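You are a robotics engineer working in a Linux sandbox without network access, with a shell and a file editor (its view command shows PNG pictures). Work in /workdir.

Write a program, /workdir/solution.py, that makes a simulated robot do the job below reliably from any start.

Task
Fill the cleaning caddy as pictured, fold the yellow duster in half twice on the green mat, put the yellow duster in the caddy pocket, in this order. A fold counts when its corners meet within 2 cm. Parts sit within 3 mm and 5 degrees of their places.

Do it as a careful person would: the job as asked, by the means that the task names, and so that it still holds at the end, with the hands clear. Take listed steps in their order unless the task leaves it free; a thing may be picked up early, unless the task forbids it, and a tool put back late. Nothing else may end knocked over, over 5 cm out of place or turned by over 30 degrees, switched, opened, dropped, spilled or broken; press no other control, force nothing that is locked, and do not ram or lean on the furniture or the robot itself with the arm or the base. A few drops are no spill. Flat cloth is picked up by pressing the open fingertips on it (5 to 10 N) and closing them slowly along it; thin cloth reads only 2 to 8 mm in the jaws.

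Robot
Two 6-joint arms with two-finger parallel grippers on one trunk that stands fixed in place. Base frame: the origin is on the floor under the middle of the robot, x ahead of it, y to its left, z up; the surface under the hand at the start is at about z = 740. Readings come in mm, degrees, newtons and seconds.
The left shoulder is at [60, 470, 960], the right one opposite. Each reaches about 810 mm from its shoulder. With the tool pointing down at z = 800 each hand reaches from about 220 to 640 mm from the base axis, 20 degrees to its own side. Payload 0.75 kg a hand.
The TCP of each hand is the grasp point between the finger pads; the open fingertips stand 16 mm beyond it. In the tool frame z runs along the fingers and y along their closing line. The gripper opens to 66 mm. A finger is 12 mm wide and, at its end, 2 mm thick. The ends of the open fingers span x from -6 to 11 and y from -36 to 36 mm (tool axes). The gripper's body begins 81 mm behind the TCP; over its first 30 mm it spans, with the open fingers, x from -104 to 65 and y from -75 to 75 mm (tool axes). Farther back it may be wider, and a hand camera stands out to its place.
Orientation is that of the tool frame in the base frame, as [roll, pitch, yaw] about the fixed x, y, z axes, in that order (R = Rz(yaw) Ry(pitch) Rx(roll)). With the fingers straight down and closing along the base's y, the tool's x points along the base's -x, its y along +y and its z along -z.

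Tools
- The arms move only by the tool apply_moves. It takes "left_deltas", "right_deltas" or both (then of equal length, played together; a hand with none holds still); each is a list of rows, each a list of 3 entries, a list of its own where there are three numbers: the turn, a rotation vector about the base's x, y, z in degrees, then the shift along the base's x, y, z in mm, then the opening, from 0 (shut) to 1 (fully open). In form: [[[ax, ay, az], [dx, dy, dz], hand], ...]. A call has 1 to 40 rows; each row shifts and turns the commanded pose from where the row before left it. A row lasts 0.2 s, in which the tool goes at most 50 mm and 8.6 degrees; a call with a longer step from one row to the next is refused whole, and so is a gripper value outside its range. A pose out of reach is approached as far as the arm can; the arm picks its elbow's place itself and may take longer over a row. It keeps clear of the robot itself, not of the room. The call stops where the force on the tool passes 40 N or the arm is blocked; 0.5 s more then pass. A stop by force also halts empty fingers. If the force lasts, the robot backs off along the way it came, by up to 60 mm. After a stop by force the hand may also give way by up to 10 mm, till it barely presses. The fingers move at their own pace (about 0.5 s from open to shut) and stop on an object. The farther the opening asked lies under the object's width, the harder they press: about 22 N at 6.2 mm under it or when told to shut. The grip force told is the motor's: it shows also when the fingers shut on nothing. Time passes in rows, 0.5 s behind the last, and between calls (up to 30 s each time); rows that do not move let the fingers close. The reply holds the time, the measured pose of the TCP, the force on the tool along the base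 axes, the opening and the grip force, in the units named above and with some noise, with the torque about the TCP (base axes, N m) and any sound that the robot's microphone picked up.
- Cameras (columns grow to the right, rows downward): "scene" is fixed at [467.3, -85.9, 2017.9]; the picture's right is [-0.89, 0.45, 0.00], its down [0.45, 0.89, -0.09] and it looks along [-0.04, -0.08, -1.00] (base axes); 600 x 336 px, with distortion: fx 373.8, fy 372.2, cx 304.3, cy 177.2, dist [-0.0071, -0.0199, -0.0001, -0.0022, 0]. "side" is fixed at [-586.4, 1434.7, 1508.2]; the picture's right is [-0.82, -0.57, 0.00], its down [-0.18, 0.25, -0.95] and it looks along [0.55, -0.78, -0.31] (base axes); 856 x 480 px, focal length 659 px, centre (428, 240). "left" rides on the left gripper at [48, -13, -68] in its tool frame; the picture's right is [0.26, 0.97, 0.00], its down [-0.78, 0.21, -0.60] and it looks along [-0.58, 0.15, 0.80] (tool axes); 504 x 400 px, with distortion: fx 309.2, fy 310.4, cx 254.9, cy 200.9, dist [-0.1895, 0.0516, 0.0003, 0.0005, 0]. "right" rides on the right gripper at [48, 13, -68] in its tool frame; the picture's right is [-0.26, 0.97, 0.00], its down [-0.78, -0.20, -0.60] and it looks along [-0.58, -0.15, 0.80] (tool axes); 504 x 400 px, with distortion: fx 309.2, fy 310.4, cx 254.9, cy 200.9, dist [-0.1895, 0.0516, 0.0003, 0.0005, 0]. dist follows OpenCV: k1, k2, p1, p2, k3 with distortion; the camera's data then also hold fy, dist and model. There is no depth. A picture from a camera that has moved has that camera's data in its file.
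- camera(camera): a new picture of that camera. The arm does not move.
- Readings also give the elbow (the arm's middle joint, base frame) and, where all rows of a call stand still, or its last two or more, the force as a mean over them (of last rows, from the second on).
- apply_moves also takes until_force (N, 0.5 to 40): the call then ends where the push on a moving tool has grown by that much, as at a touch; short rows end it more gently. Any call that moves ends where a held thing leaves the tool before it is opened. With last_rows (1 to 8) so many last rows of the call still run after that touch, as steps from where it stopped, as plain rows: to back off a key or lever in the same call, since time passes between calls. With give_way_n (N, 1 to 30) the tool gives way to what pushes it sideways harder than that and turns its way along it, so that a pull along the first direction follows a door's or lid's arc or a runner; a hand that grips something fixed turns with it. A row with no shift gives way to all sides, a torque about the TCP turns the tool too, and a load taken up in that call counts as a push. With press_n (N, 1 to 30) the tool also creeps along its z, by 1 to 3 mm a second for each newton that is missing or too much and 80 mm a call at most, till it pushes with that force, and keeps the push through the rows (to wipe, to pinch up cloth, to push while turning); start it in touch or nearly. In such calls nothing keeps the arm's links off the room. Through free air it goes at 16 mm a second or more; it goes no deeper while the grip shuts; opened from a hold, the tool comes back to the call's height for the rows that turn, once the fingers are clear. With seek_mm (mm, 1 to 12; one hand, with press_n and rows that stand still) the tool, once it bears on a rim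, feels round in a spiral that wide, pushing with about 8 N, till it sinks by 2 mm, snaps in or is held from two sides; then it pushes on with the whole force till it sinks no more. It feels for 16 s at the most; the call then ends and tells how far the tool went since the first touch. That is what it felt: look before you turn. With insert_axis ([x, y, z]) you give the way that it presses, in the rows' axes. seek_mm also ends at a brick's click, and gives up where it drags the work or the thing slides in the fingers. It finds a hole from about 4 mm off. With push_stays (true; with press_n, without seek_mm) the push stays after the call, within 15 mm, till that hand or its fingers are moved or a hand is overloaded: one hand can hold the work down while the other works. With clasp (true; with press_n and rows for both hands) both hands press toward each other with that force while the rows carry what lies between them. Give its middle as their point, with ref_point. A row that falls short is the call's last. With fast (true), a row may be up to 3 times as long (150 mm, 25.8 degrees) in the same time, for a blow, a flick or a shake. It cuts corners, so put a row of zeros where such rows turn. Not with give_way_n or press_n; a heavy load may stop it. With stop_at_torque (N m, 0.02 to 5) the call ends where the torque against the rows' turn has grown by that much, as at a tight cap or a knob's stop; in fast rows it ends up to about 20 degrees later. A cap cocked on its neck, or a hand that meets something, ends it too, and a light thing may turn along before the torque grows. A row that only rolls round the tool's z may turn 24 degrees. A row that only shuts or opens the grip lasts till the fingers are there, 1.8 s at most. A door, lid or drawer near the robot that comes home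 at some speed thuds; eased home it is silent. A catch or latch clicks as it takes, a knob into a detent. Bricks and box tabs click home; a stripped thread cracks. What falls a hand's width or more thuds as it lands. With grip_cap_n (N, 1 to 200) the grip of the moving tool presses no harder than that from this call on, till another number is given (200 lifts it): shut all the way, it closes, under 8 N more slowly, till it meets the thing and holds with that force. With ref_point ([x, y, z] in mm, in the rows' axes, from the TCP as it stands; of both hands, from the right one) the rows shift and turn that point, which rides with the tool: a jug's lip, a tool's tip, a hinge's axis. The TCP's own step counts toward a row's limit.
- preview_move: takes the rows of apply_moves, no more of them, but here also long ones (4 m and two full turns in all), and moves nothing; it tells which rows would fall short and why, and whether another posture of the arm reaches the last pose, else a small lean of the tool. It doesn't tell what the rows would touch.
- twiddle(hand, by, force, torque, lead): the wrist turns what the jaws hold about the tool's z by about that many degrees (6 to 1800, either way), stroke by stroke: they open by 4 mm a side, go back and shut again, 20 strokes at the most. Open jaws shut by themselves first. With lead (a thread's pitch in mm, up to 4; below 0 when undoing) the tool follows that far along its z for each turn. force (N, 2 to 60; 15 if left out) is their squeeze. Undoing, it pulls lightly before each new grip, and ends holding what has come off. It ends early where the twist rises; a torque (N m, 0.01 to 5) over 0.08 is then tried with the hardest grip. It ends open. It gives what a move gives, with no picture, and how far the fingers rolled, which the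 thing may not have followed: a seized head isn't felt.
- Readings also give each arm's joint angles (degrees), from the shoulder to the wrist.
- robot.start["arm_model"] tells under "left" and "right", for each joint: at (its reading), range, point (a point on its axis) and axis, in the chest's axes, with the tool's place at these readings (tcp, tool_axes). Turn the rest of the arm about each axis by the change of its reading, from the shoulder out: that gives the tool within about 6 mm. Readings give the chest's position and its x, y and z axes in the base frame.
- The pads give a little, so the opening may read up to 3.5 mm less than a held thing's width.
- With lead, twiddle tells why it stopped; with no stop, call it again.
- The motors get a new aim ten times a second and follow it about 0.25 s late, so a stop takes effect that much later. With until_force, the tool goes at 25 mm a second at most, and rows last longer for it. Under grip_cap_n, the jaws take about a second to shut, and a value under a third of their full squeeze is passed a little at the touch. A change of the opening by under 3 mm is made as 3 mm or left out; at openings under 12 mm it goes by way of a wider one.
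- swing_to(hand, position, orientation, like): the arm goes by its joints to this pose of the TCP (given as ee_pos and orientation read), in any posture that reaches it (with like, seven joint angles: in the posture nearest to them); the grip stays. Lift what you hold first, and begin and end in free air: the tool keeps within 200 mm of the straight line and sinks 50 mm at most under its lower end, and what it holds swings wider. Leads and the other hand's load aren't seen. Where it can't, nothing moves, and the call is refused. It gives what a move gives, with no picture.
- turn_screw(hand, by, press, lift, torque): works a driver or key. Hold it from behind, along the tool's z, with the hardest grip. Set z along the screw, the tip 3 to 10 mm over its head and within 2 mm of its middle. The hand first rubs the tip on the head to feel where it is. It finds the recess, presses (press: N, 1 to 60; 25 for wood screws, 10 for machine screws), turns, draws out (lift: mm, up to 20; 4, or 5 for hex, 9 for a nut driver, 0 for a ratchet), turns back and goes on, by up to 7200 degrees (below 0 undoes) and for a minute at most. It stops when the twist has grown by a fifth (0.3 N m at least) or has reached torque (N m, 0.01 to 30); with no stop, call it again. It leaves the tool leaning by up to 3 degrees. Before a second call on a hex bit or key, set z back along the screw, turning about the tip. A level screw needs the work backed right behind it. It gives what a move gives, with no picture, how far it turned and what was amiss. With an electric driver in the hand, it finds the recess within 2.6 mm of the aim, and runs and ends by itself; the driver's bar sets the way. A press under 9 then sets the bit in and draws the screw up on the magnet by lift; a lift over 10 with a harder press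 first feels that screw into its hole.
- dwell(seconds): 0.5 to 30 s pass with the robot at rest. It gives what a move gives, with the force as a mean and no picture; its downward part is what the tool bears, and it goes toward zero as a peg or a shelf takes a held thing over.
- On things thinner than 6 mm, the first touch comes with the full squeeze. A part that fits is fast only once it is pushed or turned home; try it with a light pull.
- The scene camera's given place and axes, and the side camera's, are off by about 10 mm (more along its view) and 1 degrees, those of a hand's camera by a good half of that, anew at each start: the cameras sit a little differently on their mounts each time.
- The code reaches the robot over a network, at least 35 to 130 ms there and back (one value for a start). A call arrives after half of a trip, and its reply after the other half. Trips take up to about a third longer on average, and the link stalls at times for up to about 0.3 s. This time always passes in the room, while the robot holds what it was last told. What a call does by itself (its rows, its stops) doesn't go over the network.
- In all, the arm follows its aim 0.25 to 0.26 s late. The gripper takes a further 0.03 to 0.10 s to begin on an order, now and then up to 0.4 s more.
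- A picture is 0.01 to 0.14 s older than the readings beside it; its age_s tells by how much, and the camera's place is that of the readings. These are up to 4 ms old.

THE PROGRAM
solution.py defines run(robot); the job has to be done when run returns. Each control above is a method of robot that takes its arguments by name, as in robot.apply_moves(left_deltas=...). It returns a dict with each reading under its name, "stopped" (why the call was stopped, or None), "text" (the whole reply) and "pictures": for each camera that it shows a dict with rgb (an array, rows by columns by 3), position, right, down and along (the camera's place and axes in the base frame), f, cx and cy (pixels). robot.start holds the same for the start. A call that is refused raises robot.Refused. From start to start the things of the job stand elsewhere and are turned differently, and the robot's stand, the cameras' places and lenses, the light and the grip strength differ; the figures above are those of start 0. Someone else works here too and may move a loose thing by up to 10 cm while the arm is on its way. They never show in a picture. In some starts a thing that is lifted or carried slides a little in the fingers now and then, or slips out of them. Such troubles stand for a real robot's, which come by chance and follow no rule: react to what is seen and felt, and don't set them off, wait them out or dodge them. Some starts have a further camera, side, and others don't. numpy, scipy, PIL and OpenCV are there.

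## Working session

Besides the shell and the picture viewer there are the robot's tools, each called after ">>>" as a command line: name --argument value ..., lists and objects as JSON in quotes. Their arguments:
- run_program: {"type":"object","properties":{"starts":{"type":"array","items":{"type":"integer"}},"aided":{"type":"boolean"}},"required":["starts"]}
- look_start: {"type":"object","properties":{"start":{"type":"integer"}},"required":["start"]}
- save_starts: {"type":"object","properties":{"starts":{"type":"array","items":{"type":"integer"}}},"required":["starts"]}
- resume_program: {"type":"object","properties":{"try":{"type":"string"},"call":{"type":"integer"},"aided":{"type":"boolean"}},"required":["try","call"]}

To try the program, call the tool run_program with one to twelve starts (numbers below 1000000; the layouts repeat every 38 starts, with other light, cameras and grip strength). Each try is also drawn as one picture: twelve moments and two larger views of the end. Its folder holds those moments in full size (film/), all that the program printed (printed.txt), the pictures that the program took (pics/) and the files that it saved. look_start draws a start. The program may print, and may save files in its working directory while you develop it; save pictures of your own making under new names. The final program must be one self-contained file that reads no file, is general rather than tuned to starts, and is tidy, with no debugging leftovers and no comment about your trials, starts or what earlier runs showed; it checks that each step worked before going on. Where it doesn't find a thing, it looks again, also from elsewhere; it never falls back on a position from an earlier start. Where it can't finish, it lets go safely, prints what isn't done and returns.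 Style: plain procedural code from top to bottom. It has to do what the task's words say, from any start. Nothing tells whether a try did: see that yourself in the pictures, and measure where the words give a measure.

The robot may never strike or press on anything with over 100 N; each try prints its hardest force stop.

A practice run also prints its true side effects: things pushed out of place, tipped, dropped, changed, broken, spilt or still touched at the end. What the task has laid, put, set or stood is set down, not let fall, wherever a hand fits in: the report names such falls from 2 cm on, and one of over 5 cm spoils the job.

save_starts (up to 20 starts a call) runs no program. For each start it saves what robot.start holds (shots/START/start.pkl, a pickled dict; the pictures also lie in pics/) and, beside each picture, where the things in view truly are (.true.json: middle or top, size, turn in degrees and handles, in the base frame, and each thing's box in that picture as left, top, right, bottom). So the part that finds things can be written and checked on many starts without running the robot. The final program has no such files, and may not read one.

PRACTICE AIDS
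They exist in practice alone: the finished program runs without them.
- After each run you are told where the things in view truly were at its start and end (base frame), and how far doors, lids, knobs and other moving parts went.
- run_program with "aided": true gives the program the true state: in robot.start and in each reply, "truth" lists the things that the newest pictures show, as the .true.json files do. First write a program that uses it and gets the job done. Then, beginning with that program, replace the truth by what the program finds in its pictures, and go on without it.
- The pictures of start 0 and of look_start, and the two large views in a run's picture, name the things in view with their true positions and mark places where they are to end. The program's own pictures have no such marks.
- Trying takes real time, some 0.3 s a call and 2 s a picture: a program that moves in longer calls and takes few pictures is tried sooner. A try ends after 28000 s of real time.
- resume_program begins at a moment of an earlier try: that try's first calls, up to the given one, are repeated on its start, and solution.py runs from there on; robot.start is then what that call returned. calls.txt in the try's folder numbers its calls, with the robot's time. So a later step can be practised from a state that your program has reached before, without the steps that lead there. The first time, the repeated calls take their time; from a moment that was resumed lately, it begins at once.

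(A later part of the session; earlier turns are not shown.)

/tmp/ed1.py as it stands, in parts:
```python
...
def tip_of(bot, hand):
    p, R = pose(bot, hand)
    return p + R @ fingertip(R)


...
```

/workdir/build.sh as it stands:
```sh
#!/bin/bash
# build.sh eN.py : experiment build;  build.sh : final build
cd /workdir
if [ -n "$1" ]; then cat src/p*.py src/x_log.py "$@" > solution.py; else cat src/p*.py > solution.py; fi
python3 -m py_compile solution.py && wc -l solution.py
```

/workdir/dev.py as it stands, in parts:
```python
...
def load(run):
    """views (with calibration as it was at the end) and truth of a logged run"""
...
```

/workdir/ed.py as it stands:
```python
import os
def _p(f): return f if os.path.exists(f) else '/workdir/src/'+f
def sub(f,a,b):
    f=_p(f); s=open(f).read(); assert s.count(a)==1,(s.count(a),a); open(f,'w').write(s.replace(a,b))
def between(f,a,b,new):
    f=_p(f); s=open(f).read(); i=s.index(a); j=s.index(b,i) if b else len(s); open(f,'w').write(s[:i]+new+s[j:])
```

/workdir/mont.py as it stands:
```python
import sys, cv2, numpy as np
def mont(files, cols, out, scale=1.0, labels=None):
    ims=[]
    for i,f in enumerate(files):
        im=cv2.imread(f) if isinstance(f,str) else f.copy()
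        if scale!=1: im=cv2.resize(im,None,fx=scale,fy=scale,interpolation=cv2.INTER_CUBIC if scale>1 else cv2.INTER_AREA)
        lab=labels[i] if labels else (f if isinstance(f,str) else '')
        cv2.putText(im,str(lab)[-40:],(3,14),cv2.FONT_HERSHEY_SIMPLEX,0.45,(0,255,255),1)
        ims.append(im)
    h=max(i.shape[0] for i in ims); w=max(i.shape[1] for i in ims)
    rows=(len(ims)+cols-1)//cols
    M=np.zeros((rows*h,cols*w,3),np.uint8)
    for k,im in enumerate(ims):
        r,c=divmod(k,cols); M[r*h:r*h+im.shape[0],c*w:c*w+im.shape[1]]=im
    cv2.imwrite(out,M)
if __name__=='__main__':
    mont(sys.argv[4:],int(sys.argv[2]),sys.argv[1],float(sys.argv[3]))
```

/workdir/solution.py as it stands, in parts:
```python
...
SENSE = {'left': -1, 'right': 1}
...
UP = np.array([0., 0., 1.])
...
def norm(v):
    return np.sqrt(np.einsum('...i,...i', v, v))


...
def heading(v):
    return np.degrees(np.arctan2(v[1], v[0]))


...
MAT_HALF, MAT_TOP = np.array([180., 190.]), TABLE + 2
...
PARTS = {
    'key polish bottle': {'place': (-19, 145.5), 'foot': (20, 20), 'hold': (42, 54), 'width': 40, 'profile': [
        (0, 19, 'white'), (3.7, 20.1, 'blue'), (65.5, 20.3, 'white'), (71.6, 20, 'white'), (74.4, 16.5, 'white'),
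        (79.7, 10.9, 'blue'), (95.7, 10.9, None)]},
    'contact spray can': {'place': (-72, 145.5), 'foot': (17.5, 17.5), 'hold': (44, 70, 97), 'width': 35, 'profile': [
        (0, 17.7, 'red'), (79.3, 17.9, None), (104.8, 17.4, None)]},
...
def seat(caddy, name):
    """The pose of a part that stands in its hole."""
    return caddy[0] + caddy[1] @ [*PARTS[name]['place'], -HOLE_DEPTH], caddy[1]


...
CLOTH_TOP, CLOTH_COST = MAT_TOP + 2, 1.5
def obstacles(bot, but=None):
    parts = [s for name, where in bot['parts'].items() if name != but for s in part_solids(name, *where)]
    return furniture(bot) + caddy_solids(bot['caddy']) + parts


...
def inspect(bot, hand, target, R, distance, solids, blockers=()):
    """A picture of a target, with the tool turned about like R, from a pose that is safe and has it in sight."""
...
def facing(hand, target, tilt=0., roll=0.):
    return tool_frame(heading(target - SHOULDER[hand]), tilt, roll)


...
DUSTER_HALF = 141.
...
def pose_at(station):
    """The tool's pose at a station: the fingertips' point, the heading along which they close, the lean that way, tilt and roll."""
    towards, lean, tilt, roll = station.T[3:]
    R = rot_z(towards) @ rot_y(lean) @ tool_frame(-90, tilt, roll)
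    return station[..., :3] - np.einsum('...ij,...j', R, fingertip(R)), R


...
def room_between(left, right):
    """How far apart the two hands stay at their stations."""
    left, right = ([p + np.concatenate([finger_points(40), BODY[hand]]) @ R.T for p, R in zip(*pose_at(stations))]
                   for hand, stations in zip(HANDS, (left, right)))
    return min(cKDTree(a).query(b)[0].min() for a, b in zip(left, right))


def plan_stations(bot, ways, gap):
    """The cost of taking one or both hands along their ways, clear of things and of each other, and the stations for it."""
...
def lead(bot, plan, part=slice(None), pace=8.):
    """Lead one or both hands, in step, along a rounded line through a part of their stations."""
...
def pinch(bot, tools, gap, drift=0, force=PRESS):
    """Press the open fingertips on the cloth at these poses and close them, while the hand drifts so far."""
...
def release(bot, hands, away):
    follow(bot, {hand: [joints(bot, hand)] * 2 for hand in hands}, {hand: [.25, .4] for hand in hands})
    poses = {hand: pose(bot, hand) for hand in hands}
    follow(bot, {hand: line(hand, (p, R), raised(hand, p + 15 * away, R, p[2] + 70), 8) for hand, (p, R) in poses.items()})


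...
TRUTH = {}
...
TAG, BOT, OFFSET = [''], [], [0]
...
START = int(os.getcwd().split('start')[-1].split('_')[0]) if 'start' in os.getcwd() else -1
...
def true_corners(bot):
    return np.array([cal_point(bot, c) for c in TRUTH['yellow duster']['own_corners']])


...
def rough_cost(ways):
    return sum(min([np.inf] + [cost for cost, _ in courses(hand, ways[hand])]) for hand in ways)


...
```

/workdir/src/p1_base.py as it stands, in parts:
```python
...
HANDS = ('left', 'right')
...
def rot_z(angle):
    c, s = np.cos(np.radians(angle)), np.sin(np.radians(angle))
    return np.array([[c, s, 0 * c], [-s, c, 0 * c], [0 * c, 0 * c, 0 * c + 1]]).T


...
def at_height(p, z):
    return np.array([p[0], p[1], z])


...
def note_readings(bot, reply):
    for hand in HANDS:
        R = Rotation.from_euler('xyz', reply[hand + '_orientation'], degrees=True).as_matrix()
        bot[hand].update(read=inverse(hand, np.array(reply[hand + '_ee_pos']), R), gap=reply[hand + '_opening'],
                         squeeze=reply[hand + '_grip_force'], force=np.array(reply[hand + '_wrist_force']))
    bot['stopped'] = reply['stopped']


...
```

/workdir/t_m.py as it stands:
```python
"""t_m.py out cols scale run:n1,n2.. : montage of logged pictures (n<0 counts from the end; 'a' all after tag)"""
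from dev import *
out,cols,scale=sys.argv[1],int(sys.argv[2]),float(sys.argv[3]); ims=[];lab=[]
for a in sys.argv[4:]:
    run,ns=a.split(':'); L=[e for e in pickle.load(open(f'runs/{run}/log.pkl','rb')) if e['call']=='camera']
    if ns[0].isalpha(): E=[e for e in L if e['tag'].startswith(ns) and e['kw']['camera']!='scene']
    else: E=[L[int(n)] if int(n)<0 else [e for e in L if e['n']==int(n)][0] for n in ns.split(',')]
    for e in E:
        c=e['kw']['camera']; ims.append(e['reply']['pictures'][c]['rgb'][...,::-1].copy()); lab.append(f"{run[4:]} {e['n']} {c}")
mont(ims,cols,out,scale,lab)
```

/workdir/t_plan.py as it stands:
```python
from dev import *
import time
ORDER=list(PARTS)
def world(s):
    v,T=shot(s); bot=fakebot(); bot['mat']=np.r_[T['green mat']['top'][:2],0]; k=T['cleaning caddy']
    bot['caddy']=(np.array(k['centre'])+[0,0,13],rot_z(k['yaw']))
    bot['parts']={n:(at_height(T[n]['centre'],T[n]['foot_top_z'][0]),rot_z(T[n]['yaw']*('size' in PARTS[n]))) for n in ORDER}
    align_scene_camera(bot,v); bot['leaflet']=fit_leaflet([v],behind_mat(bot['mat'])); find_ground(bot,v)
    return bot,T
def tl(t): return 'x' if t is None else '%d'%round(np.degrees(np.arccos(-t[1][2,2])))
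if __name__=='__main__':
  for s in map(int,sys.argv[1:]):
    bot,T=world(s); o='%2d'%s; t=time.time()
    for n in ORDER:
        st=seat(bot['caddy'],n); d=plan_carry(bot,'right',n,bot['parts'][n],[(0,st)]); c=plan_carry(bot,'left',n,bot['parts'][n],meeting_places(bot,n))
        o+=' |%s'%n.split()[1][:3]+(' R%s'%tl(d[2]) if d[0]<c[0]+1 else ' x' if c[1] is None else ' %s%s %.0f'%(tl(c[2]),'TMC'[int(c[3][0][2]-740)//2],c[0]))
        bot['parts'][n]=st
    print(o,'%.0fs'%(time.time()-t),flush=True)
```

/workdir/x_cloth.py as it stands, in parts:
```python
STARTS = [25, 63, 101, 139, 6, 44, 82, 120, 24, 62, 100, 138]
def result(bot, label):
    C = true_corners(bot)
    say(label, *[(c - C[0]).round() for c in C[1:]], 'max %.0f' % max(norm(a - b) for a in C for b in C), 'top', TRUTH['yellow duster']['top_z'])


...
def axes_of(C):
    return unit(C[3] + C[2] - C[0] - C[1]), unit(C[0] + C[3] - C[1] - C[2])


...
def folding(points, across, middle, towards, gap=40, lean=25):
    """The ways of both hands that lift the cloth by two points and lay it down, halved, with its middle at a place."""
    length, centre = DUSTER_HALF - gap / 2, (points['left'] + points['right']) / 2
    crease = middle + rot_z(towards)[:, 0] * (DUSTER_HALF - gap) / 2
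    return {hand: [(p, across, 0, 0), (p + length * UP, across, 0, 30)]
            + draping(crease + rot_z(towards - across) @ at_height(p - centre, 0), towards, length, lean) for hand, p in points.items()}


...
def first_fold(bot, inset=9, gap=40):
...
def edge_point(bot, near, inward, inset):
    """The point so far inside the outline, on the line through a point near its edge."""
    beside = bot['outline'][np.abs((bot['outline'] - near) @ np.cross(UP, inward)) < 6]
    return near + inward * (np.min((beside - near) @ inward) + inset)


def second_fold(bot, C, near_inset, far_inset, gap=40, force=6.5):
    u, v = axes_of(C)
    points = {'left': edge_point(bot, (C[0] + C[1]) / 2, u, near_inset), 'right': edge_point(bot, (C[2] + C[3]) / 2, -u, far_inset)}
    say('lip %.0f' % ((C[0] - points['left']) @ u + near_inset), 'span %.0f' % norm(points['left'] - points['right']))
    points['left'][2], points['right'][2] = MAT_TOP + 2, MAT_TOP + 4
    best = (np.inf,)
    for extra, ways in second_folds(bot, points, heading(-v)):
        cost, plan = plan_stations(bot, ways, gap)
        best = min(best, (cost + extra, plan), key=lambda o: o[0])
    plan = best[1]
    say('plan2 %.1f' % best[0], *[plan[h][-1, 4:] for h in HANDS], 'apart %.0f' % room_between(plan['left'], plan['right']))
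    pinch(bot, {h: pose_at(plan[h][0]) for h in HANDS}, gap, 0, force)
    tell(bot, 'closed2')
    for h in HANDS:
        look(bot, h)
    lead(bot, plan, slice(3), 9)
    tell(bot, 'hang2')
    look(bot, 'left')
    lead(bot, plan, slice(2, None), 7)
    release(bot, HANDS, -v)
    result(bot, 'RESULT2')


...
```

>>> run_program --starts '[25,24,6]' --aided true

```text
start 25: the program ran to its end; ended at 187 s after 38 calls; force stops 0; side effects: none; picture: runs/026_start25/film.png
truly, at the start (base frame, mm): cleaning caddy middle [457.0, -351.0, 753.0], turned -86.0 degrees; contact spray can middle [427.0, 279.0, 792.0], turned 131.0 degrees; key polish bottle middle [557.0, 435.0, 788.0], turned 116.0 degrees; swab tube middle [473.0, 352.0, 782.0], turned -149.0 degrees; key brush middle [659.0, 313.0, 786.0], turned -10.0 degrees; head cleaner bottle middle [732.0, 371.0, 775.0], turned -66.0 degrees; fader grease pot middle [599.0, 293.0, 763.0], turned -95.0 degrees; dust blower middle [498.0, 279.0, 794.0], turned -48.0 degrees; cleaning cassette box middle [350.0, 383.0, 773.0], turned -75.0 degrees; screen wipes pack middle [316.0, 279.0, 770.0], turned -15.0 degrees; yellow duster middle [448.0, -10.0, 743.0], its own corners [[298.0, 131.0, 743.0], [306.0, -150.0, 744.0], [590.0, -146.0, 743.0], [581.0, 135.0, 743.0]], 100% lying open; green mat top [460.0, 15.0, 742.0], turned -90.0 degrees; caddy pocket top [384.0, -356.0, 746.0], turned -86.0 degrees; orange patch lead middle [455.0, 562.0, 742.0]; purple patch lead middle [545.0, 562.0, 742.0]; caddy leaflet middle [744.0, 15.0, 873.0], turned -90.0 degrees
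truly, at the end (base frame, mm): cleaning caddy middle [457.0, -351.0, 753.0], turned -86.0 degrees; contact spray can middle [427.0, 279.0, 792.0], turned 131.0 degrees; key polish bottle middle [557.0, 435.0, 788.0], turned 116.0 degrees; swab tube middle [473.0, 352.0, 782.0], turned -149.0 degrees; key brush middle [659.0, 313.0, 786.0], turned -10.0 degrees; head cleaner bottle middle [732.0, 371.0, 775.0], turned -66.0 degrees; fader grease pot middle [599.0, 293.0, 763.0], turned -95.0 degrees; dust blower middle [498.0, 279.0, 794.0], turned -48.0 degrees; cleaning cassette box middle [350.0, 383.0, 773.0], turned -75.0 degrees; screen wipes pack middle [316.0, 279.0, 770.0], turned -15.0 degrees; yellow duster middle [353.0, -33.0, 749.0], its own corners [[283.0, 43.0, 744.0], [281.0, 9.0, 743.0], [293.0, 11.0, 743.0], [287.0, 40.0, 743.0]], 26% lying open; green mat top [460.0, 15.0, 742.0], turned -90.0 degrees; caddy pocket top [384.0, -356.0, 746.0], turned -86.0 degrees; yellow patch lead middle [365.0, 637.0, 742.0]; yellow patch plug middle [343.0, 734.0, 745.0], turned -177.0 degrees; yellow patch plug middle [387.0, 734.0, 745.0], turned -176.0 degrees

start 24: the program ran to its end; ended at 168 s after 37 calls; force stops 0; side effects: none; picture: runs/026_start24/film.png
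truly, at the start (base frame, mm): cleaning caddy middle [533.0, -518.0, 753.0], turned -92.0 degrees; contact spray can middle [695.0, 291.0, 792.0], turned 4.0 degrees; key polish bottle middle [628.0, 195.0, 788.0], turned 156.0 degrees; swab tube middle [468.0, 201.0, 782.0], turned -130.0 degrees; key brush middle [349.0, 369.0, 786.0], turned -141.0 degrees; head cleaner bottle middle [567.0, 247.0, 775.0], turned 18.0 degrees; fader grease pot middle [524.0, 349.0, 763.0], turned 174.0 degrees; dust blower middle [386.0, 174.0, 794.0], turned 65.0 degrees; cleaning cassette box middle [334.0, 254.0, 773.0], turned -90.0 degrees; screen wipes pack middle [310.0, 158.0, 770.0], turned 12.0 degrees; yellow duster middle [457.0, -100.0, 743.0], its own corners [[298.0, 31.0, 743.0], [324.0, -249.0, 744.0], [607.0, -227.0, 743.0], [581.0, 53.0, 743.0]], 100% lying open; green mat top [460.0, -85.0, 742.0], turned -90.0 degrees; caddy pocket top [460.0, -515.0, 746.0], turned -92.0 degrees; yellow patch plug middle [343.0, 634.0, 745.0], turned -177.0 degrees; yellow patch plug middle [387.0, 634.0, 745.0], turned -176.0 degrees; modular synth middle [490.0, 805.0, 772.0], turned -90.0 degrees
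truly, at the end (base frame, mm): cleaning caddy middle [533.0, -518.0, 753.0], turned -92.0 degrees; contact spray can middle [695.0, 291.0, 792.0], turned 4.0 degrees; key polish bottle middle [628.0, 195.0, 788.0], turned 156.0 degrees; swab tube middle [468.0, 201.0, 782.0], turned -130.0 degrees; key brush middle [349.0, 369.0, 786.0], turned -141.0 degrees; head cleaner bottle middle [567.0, 247.0, 775.0], turned 18.0 degrees; fader grease pot middle [524.0, 349.0, 763.0], turned 174.0 degrees; dust blower middle [386.0, 174.0, 794.0], turned 65.0 degrees; cleaning cassette box middle [334.0, 254.0, 773.0], turned -90.0 degrees; screen wipes pack middle [310.0, 158.0, 770.0], turned 12.0 degrees; yellow duster middle [357.0, -21.0, 748.0], its own corners [[285.0, 53.0, 746.0], [284.0, 29.0, 743.0], [298.0, 47.0, 743.0], [294.0, 50.0, 744.0]], 26% lying open; green mat top [460.0, -85.0, 742.0], turned -90.0 degrees; caddy pocket top [460.0, -515.0, 746.0], turned -92.0 degrees; yellow patch plug middle [343.0, 634.0, 745.0], turned -177.0 degrees; yellow patch plug middle [387.0, 634.0, 745.0], turned -176.0 degrees; yellow patch lead middle [365.0, 537.0, 742.0]

start 6: the program ran to its end; ended at 101 s after 22 calls; force stops 0; side effects: none; picture: runs/026_start6/film.png
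truly, at the start (base frame, mm): cleaning caddy middle [464.0, -347.0, 753.0], turned -80.0 degrees; contact spray can middle [631.0, 370.0, 792.0], turned 12.0 degrees; key polish bottle middle [752.0, 305.0, 788.0], turned -61.0 degrees; swab tube middle [378.0, 331.0, 782.0], turned -53.0 degrees; key brush middle [497.0, 314.0, 786.0], turned -1.0 degrees; head cleaner bottle middle [391.0, 260.0, 775.0], turned -114.0 degrees; fader grease pot middle [303.0, 300.0, 763.0], turned 80.0 degrees; dust blower middle [585.0, 444.0, 794.0], turned -179.0 degrees; cleaning cassette box middle [437.0, 412.0, 773.0], turned -73.0 degrees; screen wipes pack middle [563.0, 325.0, 770.0], turned 84.0 degrees; yellow duster middle [449.0, 23.0, 743.0], its own corners [[302.0, 168.0, 743.0], [304.0, -113.0, 744.0], [587.0, -116.0, 743.0], [586.0, 165.0, 743.0]], 100% lying open; green mat top [460.0, 15.0, 742.0], turned -90.0 degrees; caddy pocket top [392.0, -359.0, 746.0], turned -80.0 degrees; yellow patch plug middle [343.0, 734.0, 745.0], turned -177.0 degrees; yellow patch plug middle [387.0, 734.0, 745.0], turned -176.0 degrees; yellow patch lead middle [365.0, 637.0, 742.0]
truly, at the end (base frame, mm): cleaning caddy middle [464.0, -347.0, 753.0], turned -80.0 degrees; contact spray can middle [631.0, 370.0, 792.0], turned 12.0 degrees; key polish bottle middle [752.0, 305.0, 788.0], turned -61.0 degrees; swab tube middle [378.0, 331.0, 782.0], turned -53.0 degrees; key brush middle [497.0, 314.0, 786.0], turned -1.0 degrees; head cleaner bottle middle [391.0, 260.0, 775.0], turned -114.0 degrees; fader grease pot middle [303.0, 300.0, 763.0], turned 80.0 degrees; dust blower middle [585.0, 444.0, 794.0], turned -179.0 degrees; cleaning cassette box middle [437.0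, 412.0, 773.0], turned -73.0 degrees; screen wipes pack middle [563.0, 325.0, 770.0], turned 84.0 degrees; yellow duster middle [353.0, -37.0, 744.0], its own corners [[281.0, 107.0, 745.0], [286.0, -174.0, 746.0], [289.0, -176.0, 743.0], [288.0, 104.0, 743.0]], 54% lying open; green mat top [460.0, 15.0, 742.0], turned -90.0 degrees; caddy pocket top [392.0, -359.0, 746.0], turned -80.0 degrees; yellow patch lead middle [365.0, 637.0, 742.0]; yellow patch plug middle [343.0, 734.0, 745.0], turned -177.0 degrees; yellow patch plug middle [387.0, 734.0, 745.0], turned -176.0 degrees
Traceback (most recent call last):
  File "solution.py", line 1842, in run
    experiment(bot)
    ~~~~~~~~~~^^^^^
  File "solution.py", line 2071, in experiment
    second_fold(bot, C, 6, 9)
    ~~~~~~~~~~~^^^^^^^^^^^^^^
  File "solution.py", line 2015, in second_fold
    plan = best[1]
           ~~~~^^^
IndexError: tuple index out of range
```

```bash
cd /workdir && for s in 25 24 6; do grep -v "^  " runs/026_start$s/say.txt | cut -c1-230 | head -12; done; python3 t_m.py v/a.png 5 0.75 "026_start25:yellow" "026_start24:yellow"
```

```text
[6 7s] seen [304. 129.] [ 313. -146.] [ 590. -142.] [582. 132.]
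[6 7s] plan1 13.6 0 [362.9 -33.7 742. ] 0.8816356349507544 [20.  6.  0.] [ 25.   0. 180.]
[15 83s] RESULT [ 7. -2. -2.] [ 1. -2. -3.] top 755.0
[17 89s] seen [286. 105.] [ 289. -172.] [ 422. -177.] [421.  99.]
[20 101s] lip 1 span 127
[20 101s] plan2 13.7 [ -5. -21. 180.] [ 25.   0. 180.] apart 26
[27 151s] closed2 (284 92 744) (290 -163 746) (290 -162 743) (289 87 743) top 772 open 0.46 l(285 -35 745) g3.0 F6 r(411 -38 744) g4.3 F2
[30 157s] hang2 (287 87 759) (287 41 767) (292 60 755) (290 82 758) top 900 open 0.10 l(285 71 884) g3.0 F-2 r(410 67 886) g1.8 F2
[34 174s] RESULT2 [ -2. -34.  -1.] [ 10. -32.  -1.] [ 4. -3. -1.] max 34 top 778.0
[36 181s] seen [289.  40.] [287. -95.] [419. -90.] [419.  35.]
[6 6s] seen [306.  26.] [ 332. -246.] [ 606. -224.] [582.  46.]
[6 6s] plan1 13.1 0 [363.7 -61.6 742. ] 0.0 [15.  6.  0.] [ 25.   0. 180.]
[14 79s] RESULT [ 9. -4. -2.] [ 3. -2. -3.] top 756.0
[16 86s] seen [289.  76.] [ 294. -198.] [ 425. -203.] [426.  70.]
[19 97s] lip 1 span 128
[19 97s] plan2 12.1 [ -5. -21. 180.] [ 25.   0. 180.] apart 28
[26 137s] closed2 (284 65 744) (295 -190 746) (296 -188 743) (291 60 743) top 766 open 0.45 l(290 -63 744) g3.2 F6 r(415 -64 744) g1.8 F4
[29 143s] hang2 (292 88 758) (288 59 765) (298 75 757) (299 86 757) top 900 open 0.09 l(288 79 884) g3.0 F-1 r(413 76 884) g1.8 F0
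[33 154s] RESULT2 [ -1. -24.  -3.] [13. -6. -3.] [ 9. -3. -2.] max 24 top 768.0
[35 162s] seen [293.  47.] [294. -87.] [419. -76.] [428.  39.]
[6 8s] seen [304. 163.] [ 306. -112.] [ 583. -114.] [581. 160.]
[6 8s] plan1 13.7 0 [358.  -36.1 742. ] 0.9275578472664279 [20.  6.  0.] [ 25.   0. 180.]
[17 83s] RESULT [ 7. -3. -2.] [ 3. -2. -3.] top 755.0
[19 90s] seen [281. 102.] [ 287. -175.] [ 423. -180.] [419.  97.]
[22 101s] lip -0 span 127
[22 101s] Traceback (most recent call last):
IndexError: tuple index out of range
```

View /workdir/v/a.png

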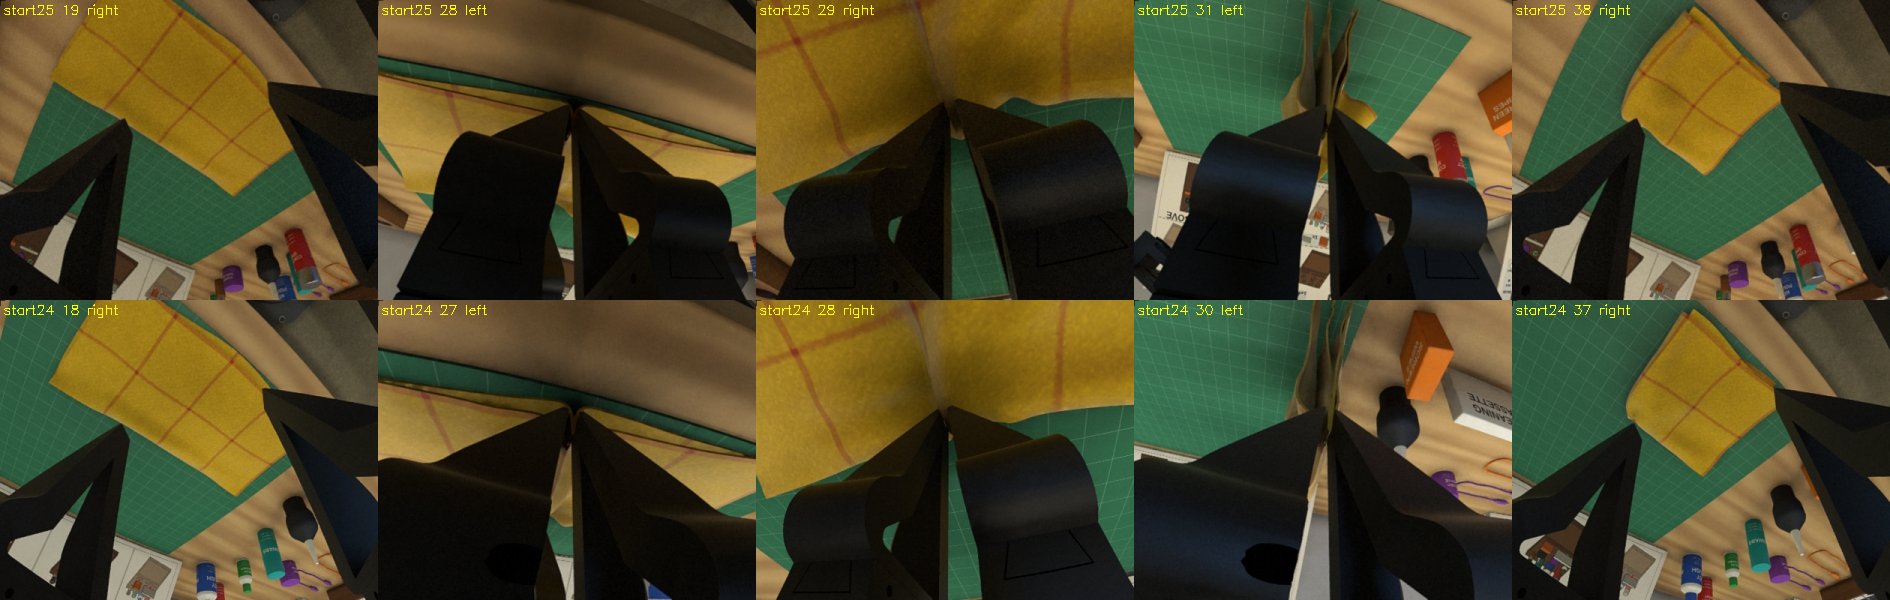

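```bash
cd /workdir && cat > t_c.py <<'E'
"""t_c.py run first last : corners and tips per call"""
from dev import *
run=sys.argv[1]; L=pickle.load(open(f'runs/{run}/log.pkl','rb')); bot=pickle.load(open(f'runs/{run}/bot.pkl','rb'))
f=lambda a:'('+' '.join('%.0f'%x for x in a)+')'
T={}
for e in L:
    T.update({t['name']:t for t in e['reply'].get('truth',[])})
    if int(sys.argv[2])<=e['n']<=int(sys.argv[3]) and e['call']!='camera':
        D=T['yellow duster']; m=T['green mat']['top']
        C=[at_height(bot['mat'],0)+rot_z(bot['mat'][2])@(np.array(c)-at_height(m,0)) for c in D['own_corners']]
        b={h:dict(errors=bot[h]['errors']) for h in HANDS}; note_readings(b,e['reply'])
        print(e['n'],*[f(c) for c in C],'top %.0f'%D['top_z'],*[h[0]+f(tip_of(b,h))+'g%.0f F%.0f'%(b[h]['gap'],b[h]['force'][2]) for h in HANDS if tip_of(b,h)[2]<950])
E
python3 t_c.py 026_start25 26 35; python3 t_c.py 026_start24 25 34;  python3 t_c.py 026_start25 10 15; python3 t_m.py v/a.png 2 1.6 026_start25:38 026_start24:37
```

```text
26 (284 107 745) (290 -173 746) (291 -174 743) (291 105 743) top 754 l(285 -33 747)g40 F2 r(414 -37 753)g40 F2
27 (284 92 744) (290 -163 746) (290 -162 743) (289 87 743) top 772 l(285 -35 745)g3 F6 r(411 -38 744)g4 F2
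30 (287 87 759) (287 41 767) (292 60 755) (290 82 758) top 900 l(285 71 884)g3 F-2 r(410 67 886)g2 F2
32 (287 43 744) (285 9 743) (296 11 743) (291 40 743) top 809 l(287 -84 753)g3 F-3 r(411 -86 754)g2 F-4
33 (286 43 744) (284 9 743) (296 11 743) (290 40 743) top 777 l(283 -86 753)g26 F-5 r(411 -86 754)g27 F-0
34 (286 43 744) (284 9 743) (296 11 743) (290 40 743) top 778 l(282 -101 822)g26 F-4 r(411 -100 824)g27 F-4
35 (286 43 744) (284 9 743) (296 11 743) (290 40 743) top 778
25 (286 81 745) (289 -201 746) (292 -203 743) (295 77 743) top 756 l(288 -62 750)g40 F2 r(416 -66 750)g40 F2
26 (284 65 744) (295 -190 746) (296 -188 743) (291 60 743) top 766 l(290 -63 744)g3 F6 r(415 -64 744)g2 F4
29 (292 88 758) (288 59 765) (298 75 757) (299 86 757) top 900 l(288 79 884)g3 F-1 r(413 76 884)g2 F0
31 (289 52 746) (288 27 743) (302 46 743) (298 49 744) top 769 l(291 -76 752)g3 F-4 r(414 -78 754)g2 F-3
32 (289 52 746) (288 27 743) (302 46 743) (298 49 744) top 768 l(289 -77 752)g26 F-3 r(417 -81 754)g27 F-5
33 (289 52 746) (288 28 743) (302 46 743) (298 49 744) top 768 l(290 -92 820)g26 F-3 r(416 -94 824)g27 F-4
34 (289 52 746) (288 28 743) (302 46 743) (298 49 744) top 768
10 (300 132 743) (310 -149 744) (594 -144 743) (583 137 743) top 745 l(443 126 748)g40 F2 r(452 -139 748)g40 F-3
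11 (320 134 743) (329 -148 744) (578 -145 743) (567 137 743) top 758 l(446 124 746)g2 F8 r(452 -139 743)g2 F4
12 (262 109 754) (258 -173 759) (261 -175 756) (273 105 760) top 898 l(256 97 884)g2 F-2 r(259 -164 885)g2 F-0
13 (283 109 745) (289 -173 746) (290 -175 743) (290 106 743) top 765 l(412 98 752)g2 F-4 r(414 -165 753)g2 F2
14 (283 108 745) (289 -173 746) (290 -175 743) (290 106 743) top 755 l(411 99 752)g26 F-4 r(414 -165 753)g26 F-0
15 (283 108 745) (289 -173 746) (290 -175 743) (290 106 743) top 755 l(426 99 822)g26 F-3 r(429 -165 822)g26 F-4
```

View /workdir/v/a.png

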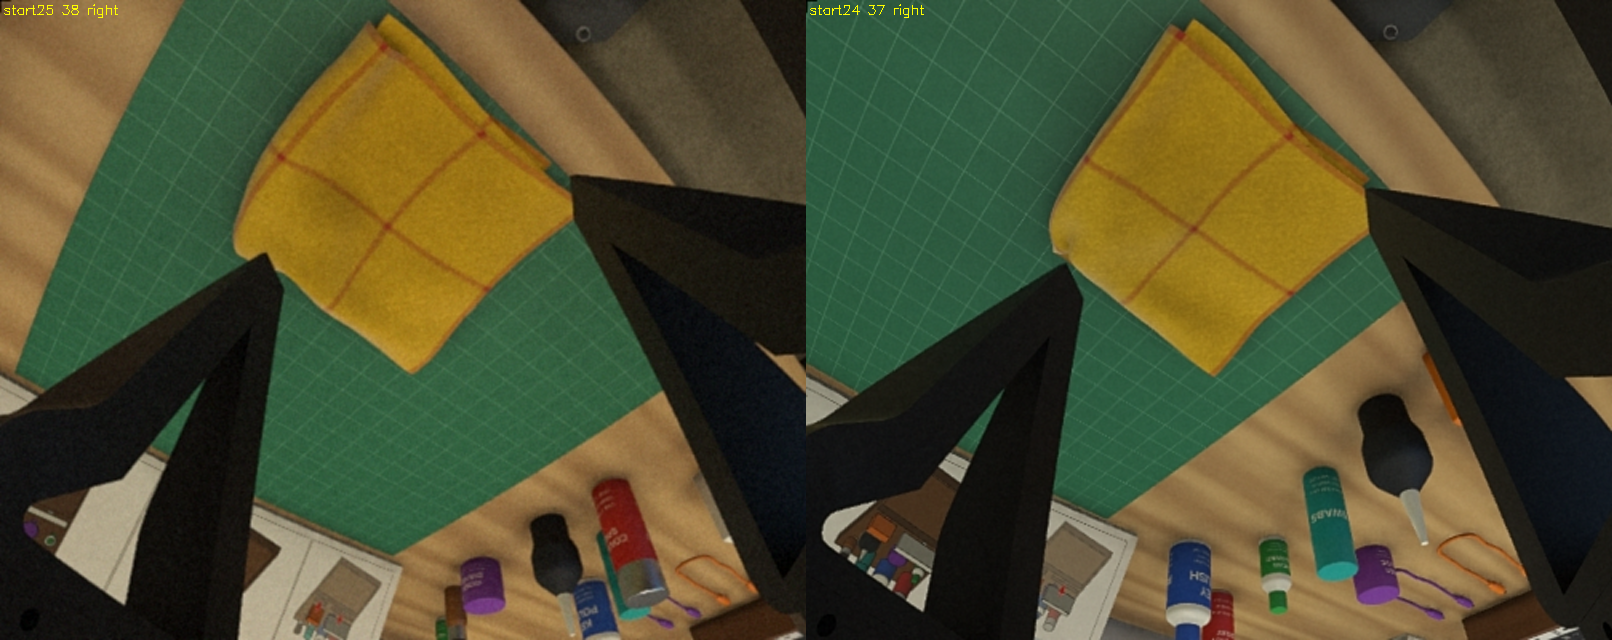

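```bash
cd /workdir && cat > t_dr.py <<'E'
from t_plan import world
import time,sys
exec(open('solution.py').read())
bot,T=world(24); bot['parts']={n:seat(bot['caddy'],n) for n in PARTS}
PRO=((236,135,0),(216,120,0),(136,110,.2),(76,70,.6),(15,14,1),(0,11,1))
def W(c,th,end,t):
    U=rot_z(th)[:,0]; w={}
    for h in HANDS:
        a=c+SENSE[h]*62*U; e=end+rot_z(t+90)[:,0]*SENSE[h]*62
        w[h]=[(a,th-90,0,0),(a+121*UP,th-90,0,30)]+[(e-rot_z(t)[:,0]*b+u*UP,t,25*s,30) for b,u,s in PRO]
    return w
c=np.array([390,-70,742.])
for t in (-90,-105,-120,-135,-150,-180):
    o=[]
    for x in range(290,440,20):
        for y in range(-170,-20,20):
            o.append((rough_cost(W(c,-15,np.array([x,y,742.]),t)),x,y))
    out=[]
    for r,x,y in sorted(o)[:8]:
        k,p=plan_stations(bot,W(c,-15,np.array([x,y,742.]),t),40)
        if p: out.append((round(k,1),x,y,[p[h][:,4].astype(int).tolist()+[int(p[h][0,5])] for h in HANDS]))
    print(t,sum(r<np.inf for r,_,_ in o),sorted(out)[:2])
E
python3 t_dr.py
```

```text
-90 21 []
-105 28 [(np.float64(13.4), 310, -130, [[0, 0, 0, 0, 5, 15, -5, -5, -12], [0, 0, 30, 30, 5, 15, 25, 25, 15]]), (np.float64(13.9), 290, -130, [[0, -5, 0, 0, 5, 10, -5, -5, 0], [0, 5, 30, 25, 5, 15, 5, 5, 21]])]
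-120 25 [(np.float64(11.4), 310, -130, [[0, 0, 10, 5, 5, 15, 0, -5, -6], [0, 5, 30, 25, 5, 15, 25, 25, 18]]), (np.float64(11.7), 310, -110, [[0, 0, 10, 10, 5, 15, 5, 0, -6], [0, 5, 30, 30, 5, 15, 25, 25, 18]])]
-135 28 [(np.float64(13.5), 290, -130, [[0, -5, 30, 30, 20, 15, 0, -5, 0], [0, 5, 20, 15, 5, 15, 10, 5, 21]]), (np.float64(14.5), 290, -110, [[0, -10, 30, 30, 20, 15, 5, 0, 3], [0, 5, 25, 15, 5, 15, 10, 10, 21]])]
-150 39 []
-180 35 [(np.float64(10.0), 310, -70, [[0, 0, 20, 15, 5, 15, 10, 10, -24], [0, 0, 5, 0, 5, 10, 5, 0, 3]]), (np.float64(10.1), 330, -30, [[0, 0, 20, 15, 5, 15, 10, 10, -21], [0, 0, 20, 15, 5, 10, 0, 0, 0]])]
```

```bash
cd /workdir && python3 - <<'E'
from ed import *
between('/workdir/x_cloth.py','def rough_cost(','def edge_point','''def first_fold(bot, inset=9, gap=40, bias=0):
    quick_bearings(bot)
    bot['parts'] = {n: seat(bot['caddy'], n) for n in PARTS}
    TAG[0] = 'yellow duster 1'
    C = observe(bot, CLOTH_TOP)
    u, v = axes_of(C)
    points = {h: C.mean(0) - SENSE[h] * v * (DUSTER_HALF - inset) - bias * u for h in HANDS}
    mat = bot['mat']
    middle = np.array([max(385, mat[0] - 75), np.clip(-70, mat[1] - 35, mat[1] + 45), MAT_TOP])
    cost, plan = plan_stations(bot, folding(points, heading(u), middle, -15), gap)
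    say('plan1 %.1f' % cost, *[plan[h][-1, 4:] for h in HANDS])
    if DRY:
        return middle
    pinch(bot, {h: pose_at(plan[h][0]) for h in HANDS}, gap)
    lead(bot, plan, slice(3), 9)
    lead(bot, plan, slice(2, None), 7)
    release(bot, HANDS, rot_z(-15)[:, 0])
    T = true_corners(bot)
    say('RESULT', (T[3] - T[0]).round(), (T[2] - T[1]).round(), 'top', TRUTH['yellow duster']['top_z'])
    TAG[0] = 'yellow duster 2'
    return observe(bot, MAT_TOP + 3)


''')
between('/workdir/x_cloth.py','def second_fold(','DRY = False','')
E
cat > e14.py <<'E'
PROFILES = {'A': ((156, 143, 0), (133, 115, 0), (102, 95, .2), (15, 14, 1), (0, 11, 1)),
            'B': ((216, 143, 0), (196, 119, 0), (136, 102, .2), (86, 72, .6), (15, 14, 1), (0, 11, 1)),
            'C': ((236, 140, 0), (216, 120, 0), (136, 110, .2), (76, 70, .6), (15, 14, 1), (0, 11, 1)),
            'D': ((186, 140, 0), (166, 120, 0), (106, 102, .2), (46, 58, .6), (10, 14, 1), (0, 11, 1)),
            'E': ((236, 143, 0), (206, 100, 0), (136, 105, .2), (76, 70, .6), (15, 14, 1), (0, 11, 1)),
            'F': ((236, 143, 0), (213, 115, 0), (182, 95, .2), (110, 30, .7), (15, 14, 1), (0, 11, 1))}


def plan2(bot, points, across, order):
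    centre = (points['left'] + points['right']) / 2
    end, t = np.array([max(315, bot['mat'][0] - 165), np.clip(-60, bot['mat'][1] - 100, bot['mat'][1] + 100), MAT_TOP]), -180
    ways = {}
    for h, p in points.items():
        e = end + rot_z(t - across) @ at_height(p - centre, 0)
        ways[h] = [(p, across, 0, 0), (p + 125 * UP, across, 0, 30)]
        ways[h] += [(e - rot_z(t)[:, 0] * b + up * UP, t, 25 * s, 30) for k in order for b, up, s in PROFILES[k]]
    return plan_stations(bot, ways, 40)


def experiment(bot):
    C = first_fold(bot, bias=1.5)
    u, v = axes_of(C)
    points = {'left': edge_point(bot, (C[0] + C[1]) / 2, u, 5), 'right': edge_point(bot, (C[2] + C[3]) / 2, -u, 7)}
    say('lip %.0f' % ((C[0] - points['left']) @ u + 5), 'span %.0f' % norm(points['left'] - points['right']))
    points['left'][2], points['right'][2] = MAT_TOP + 2, MAT_TOP + 4
    k = STARTS.index(START) % 6
    order = ('ABCDEF' * 2)[k:k + 6]
    cost, plan = plan2(bot, points, heading(-v), order)
    say('plan2 %.1f' % cost, *[plan[h][-1, 4:] for h in HANDS], 'apart %.0f' % room_between(plan['left'], plan['right']))
    pinch(bot, {h: pose_at(plan[h][0]) for h in HANDS}, 40)
    say('gaps', *[bot[h]['gap'] for h in HANDS])
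    lead(bot, plan, slice(3), 9)
    first = 2
    for k in order:
        last = first + len(PROFILES[k])
        T = true_corners(bot)
        say('H' + k, (T[:, 0] - T[0, 0])[1:].round(), (T[:, 2] - 742).round())
        lead(bot, plan, slice(first, last), 7)
        T = true_corners(bot)
        say('D' + k, (T[:, 0] - T[0, 0])[1:].round(), '%.0f' % max(norm(a - b) for a in T for b in T), '%.0f' % TRUTH['yellow duster']['top_z'])
        if k != order[-1]:
            up = {h: np.array([plan[h][last - 1], plan[h][last] + [-60, 0, 0, 0, 0, 0, 0], plan[h][last]]) for h in HANDS}
            lead(bot, up, slice(None), 12)
        first = last
    release(bot, HANDS, np.array([-1., 0, 0]))
    result(bot, 'RESULT2')
    TAG[0] = 'yellow duster 3'
    C = observe(bot, MAT_TOP + 8)
    inspect(bot, 'right', C.mean(0), facing('right', C.mean(0)), 250, obstacles(bot))
E
./build.sh x_cloth.py e14.py; cat > t_dry.py <<'E'
from t_plan import world
import time,sys
exec(open('solution.py').read())
DRY=True
say=lambda *a:print(*a,end=' ')
for s in map(int,sys.argv[1:]):
    bot,T=world(s); t=time.time()
    C=np.array(T['yellow duster']['own_corners'],float); C[:,2]=744
    quick_bearings=lambda b:None
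    observe=lambda b,z:C
    print(s,bot['mat'][:2],end=' ')
    try:
        m=first_fold(bot)
        cost,plan=plan2(bot,{h:m+SENSE[h]*62*rot_z(-15)[:,0]-[6,0,0] for h in HANDS},-105,'ABCDEF')
        say('plan2 %.1f' % cost, *[plan[h][-1, 4:] for h in HANDS], 'apart %.0f' % room_between(plan['left'], plan['right']))
    except Exception as e: print('fail',repr(e))
    print('   %.0fs'%(time.time()-t))
E
python3 t_dry.py 0 23 4 5 3 1 2 37 16
```

```text
2069 solution.py
0 [ 410. -185.] plan1 6.6 [-5. 21.  0.] [ 25.   0. 180.] plan2 10.7 [  0. -33. 180.] [  0.   3. 180.] apart 48    3s
23 [410. -35.] plan1 4.0 [-5.  6.  0.] [ 25.   0. 180.] plan2 10.1 [ 15. -21. 180.] [  0.   0. 180.] apart 28    8s
4 [460.  15.] plan1 4.1 [0. 0. 0.] [ 25.  -3. 180.] plan2 10.2 [ 15. -21. 180.] [  0.   0. 180.] apart 27    6s
5 [460. -35.] plan1 4.1 [-5.  6.  0.] [ 25.   0. 180.] plan2 10.1 [ 15. -21. 180.] [  0.   0. 180.] apart 28    7s
3 [460. -85.] plan1 4.2 [-5.  6.  0.] [ 25.   0. 180.] plan2 10.1 [ 15. -21. 180.] [  0.   0. 180.] apart 28    8s
1 [ 460. -135.] plan1 4.9 [-5.  9.  0.] [ 25.   0. 180.] plan2 10.1 [ 15. -21. 180.] [  0.   0. 180.] apart 28    14s
2 [510. -35.] plan1 5.3 [-5.  9.  0.] [ 25.   0. 180.] plan2 10.4 [ 15. -21. 180.] [  5.   0. 180.] apart 27    9s
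37 [510. -85.] plan1 5.9 [-5. 15.  0.] [ 25.   0. 180.] plan2 10.4 [ 15. -21. 180.] [  5.   0. 180.] apart 27    10s
16 [ 510. -135.] plan1 7.0 [-5. 24.  0.] [ 25.   0. 180.] plan2 10.4 [ 10. -24. 180.] [  5.   0. 180.] apart 34    14s
```

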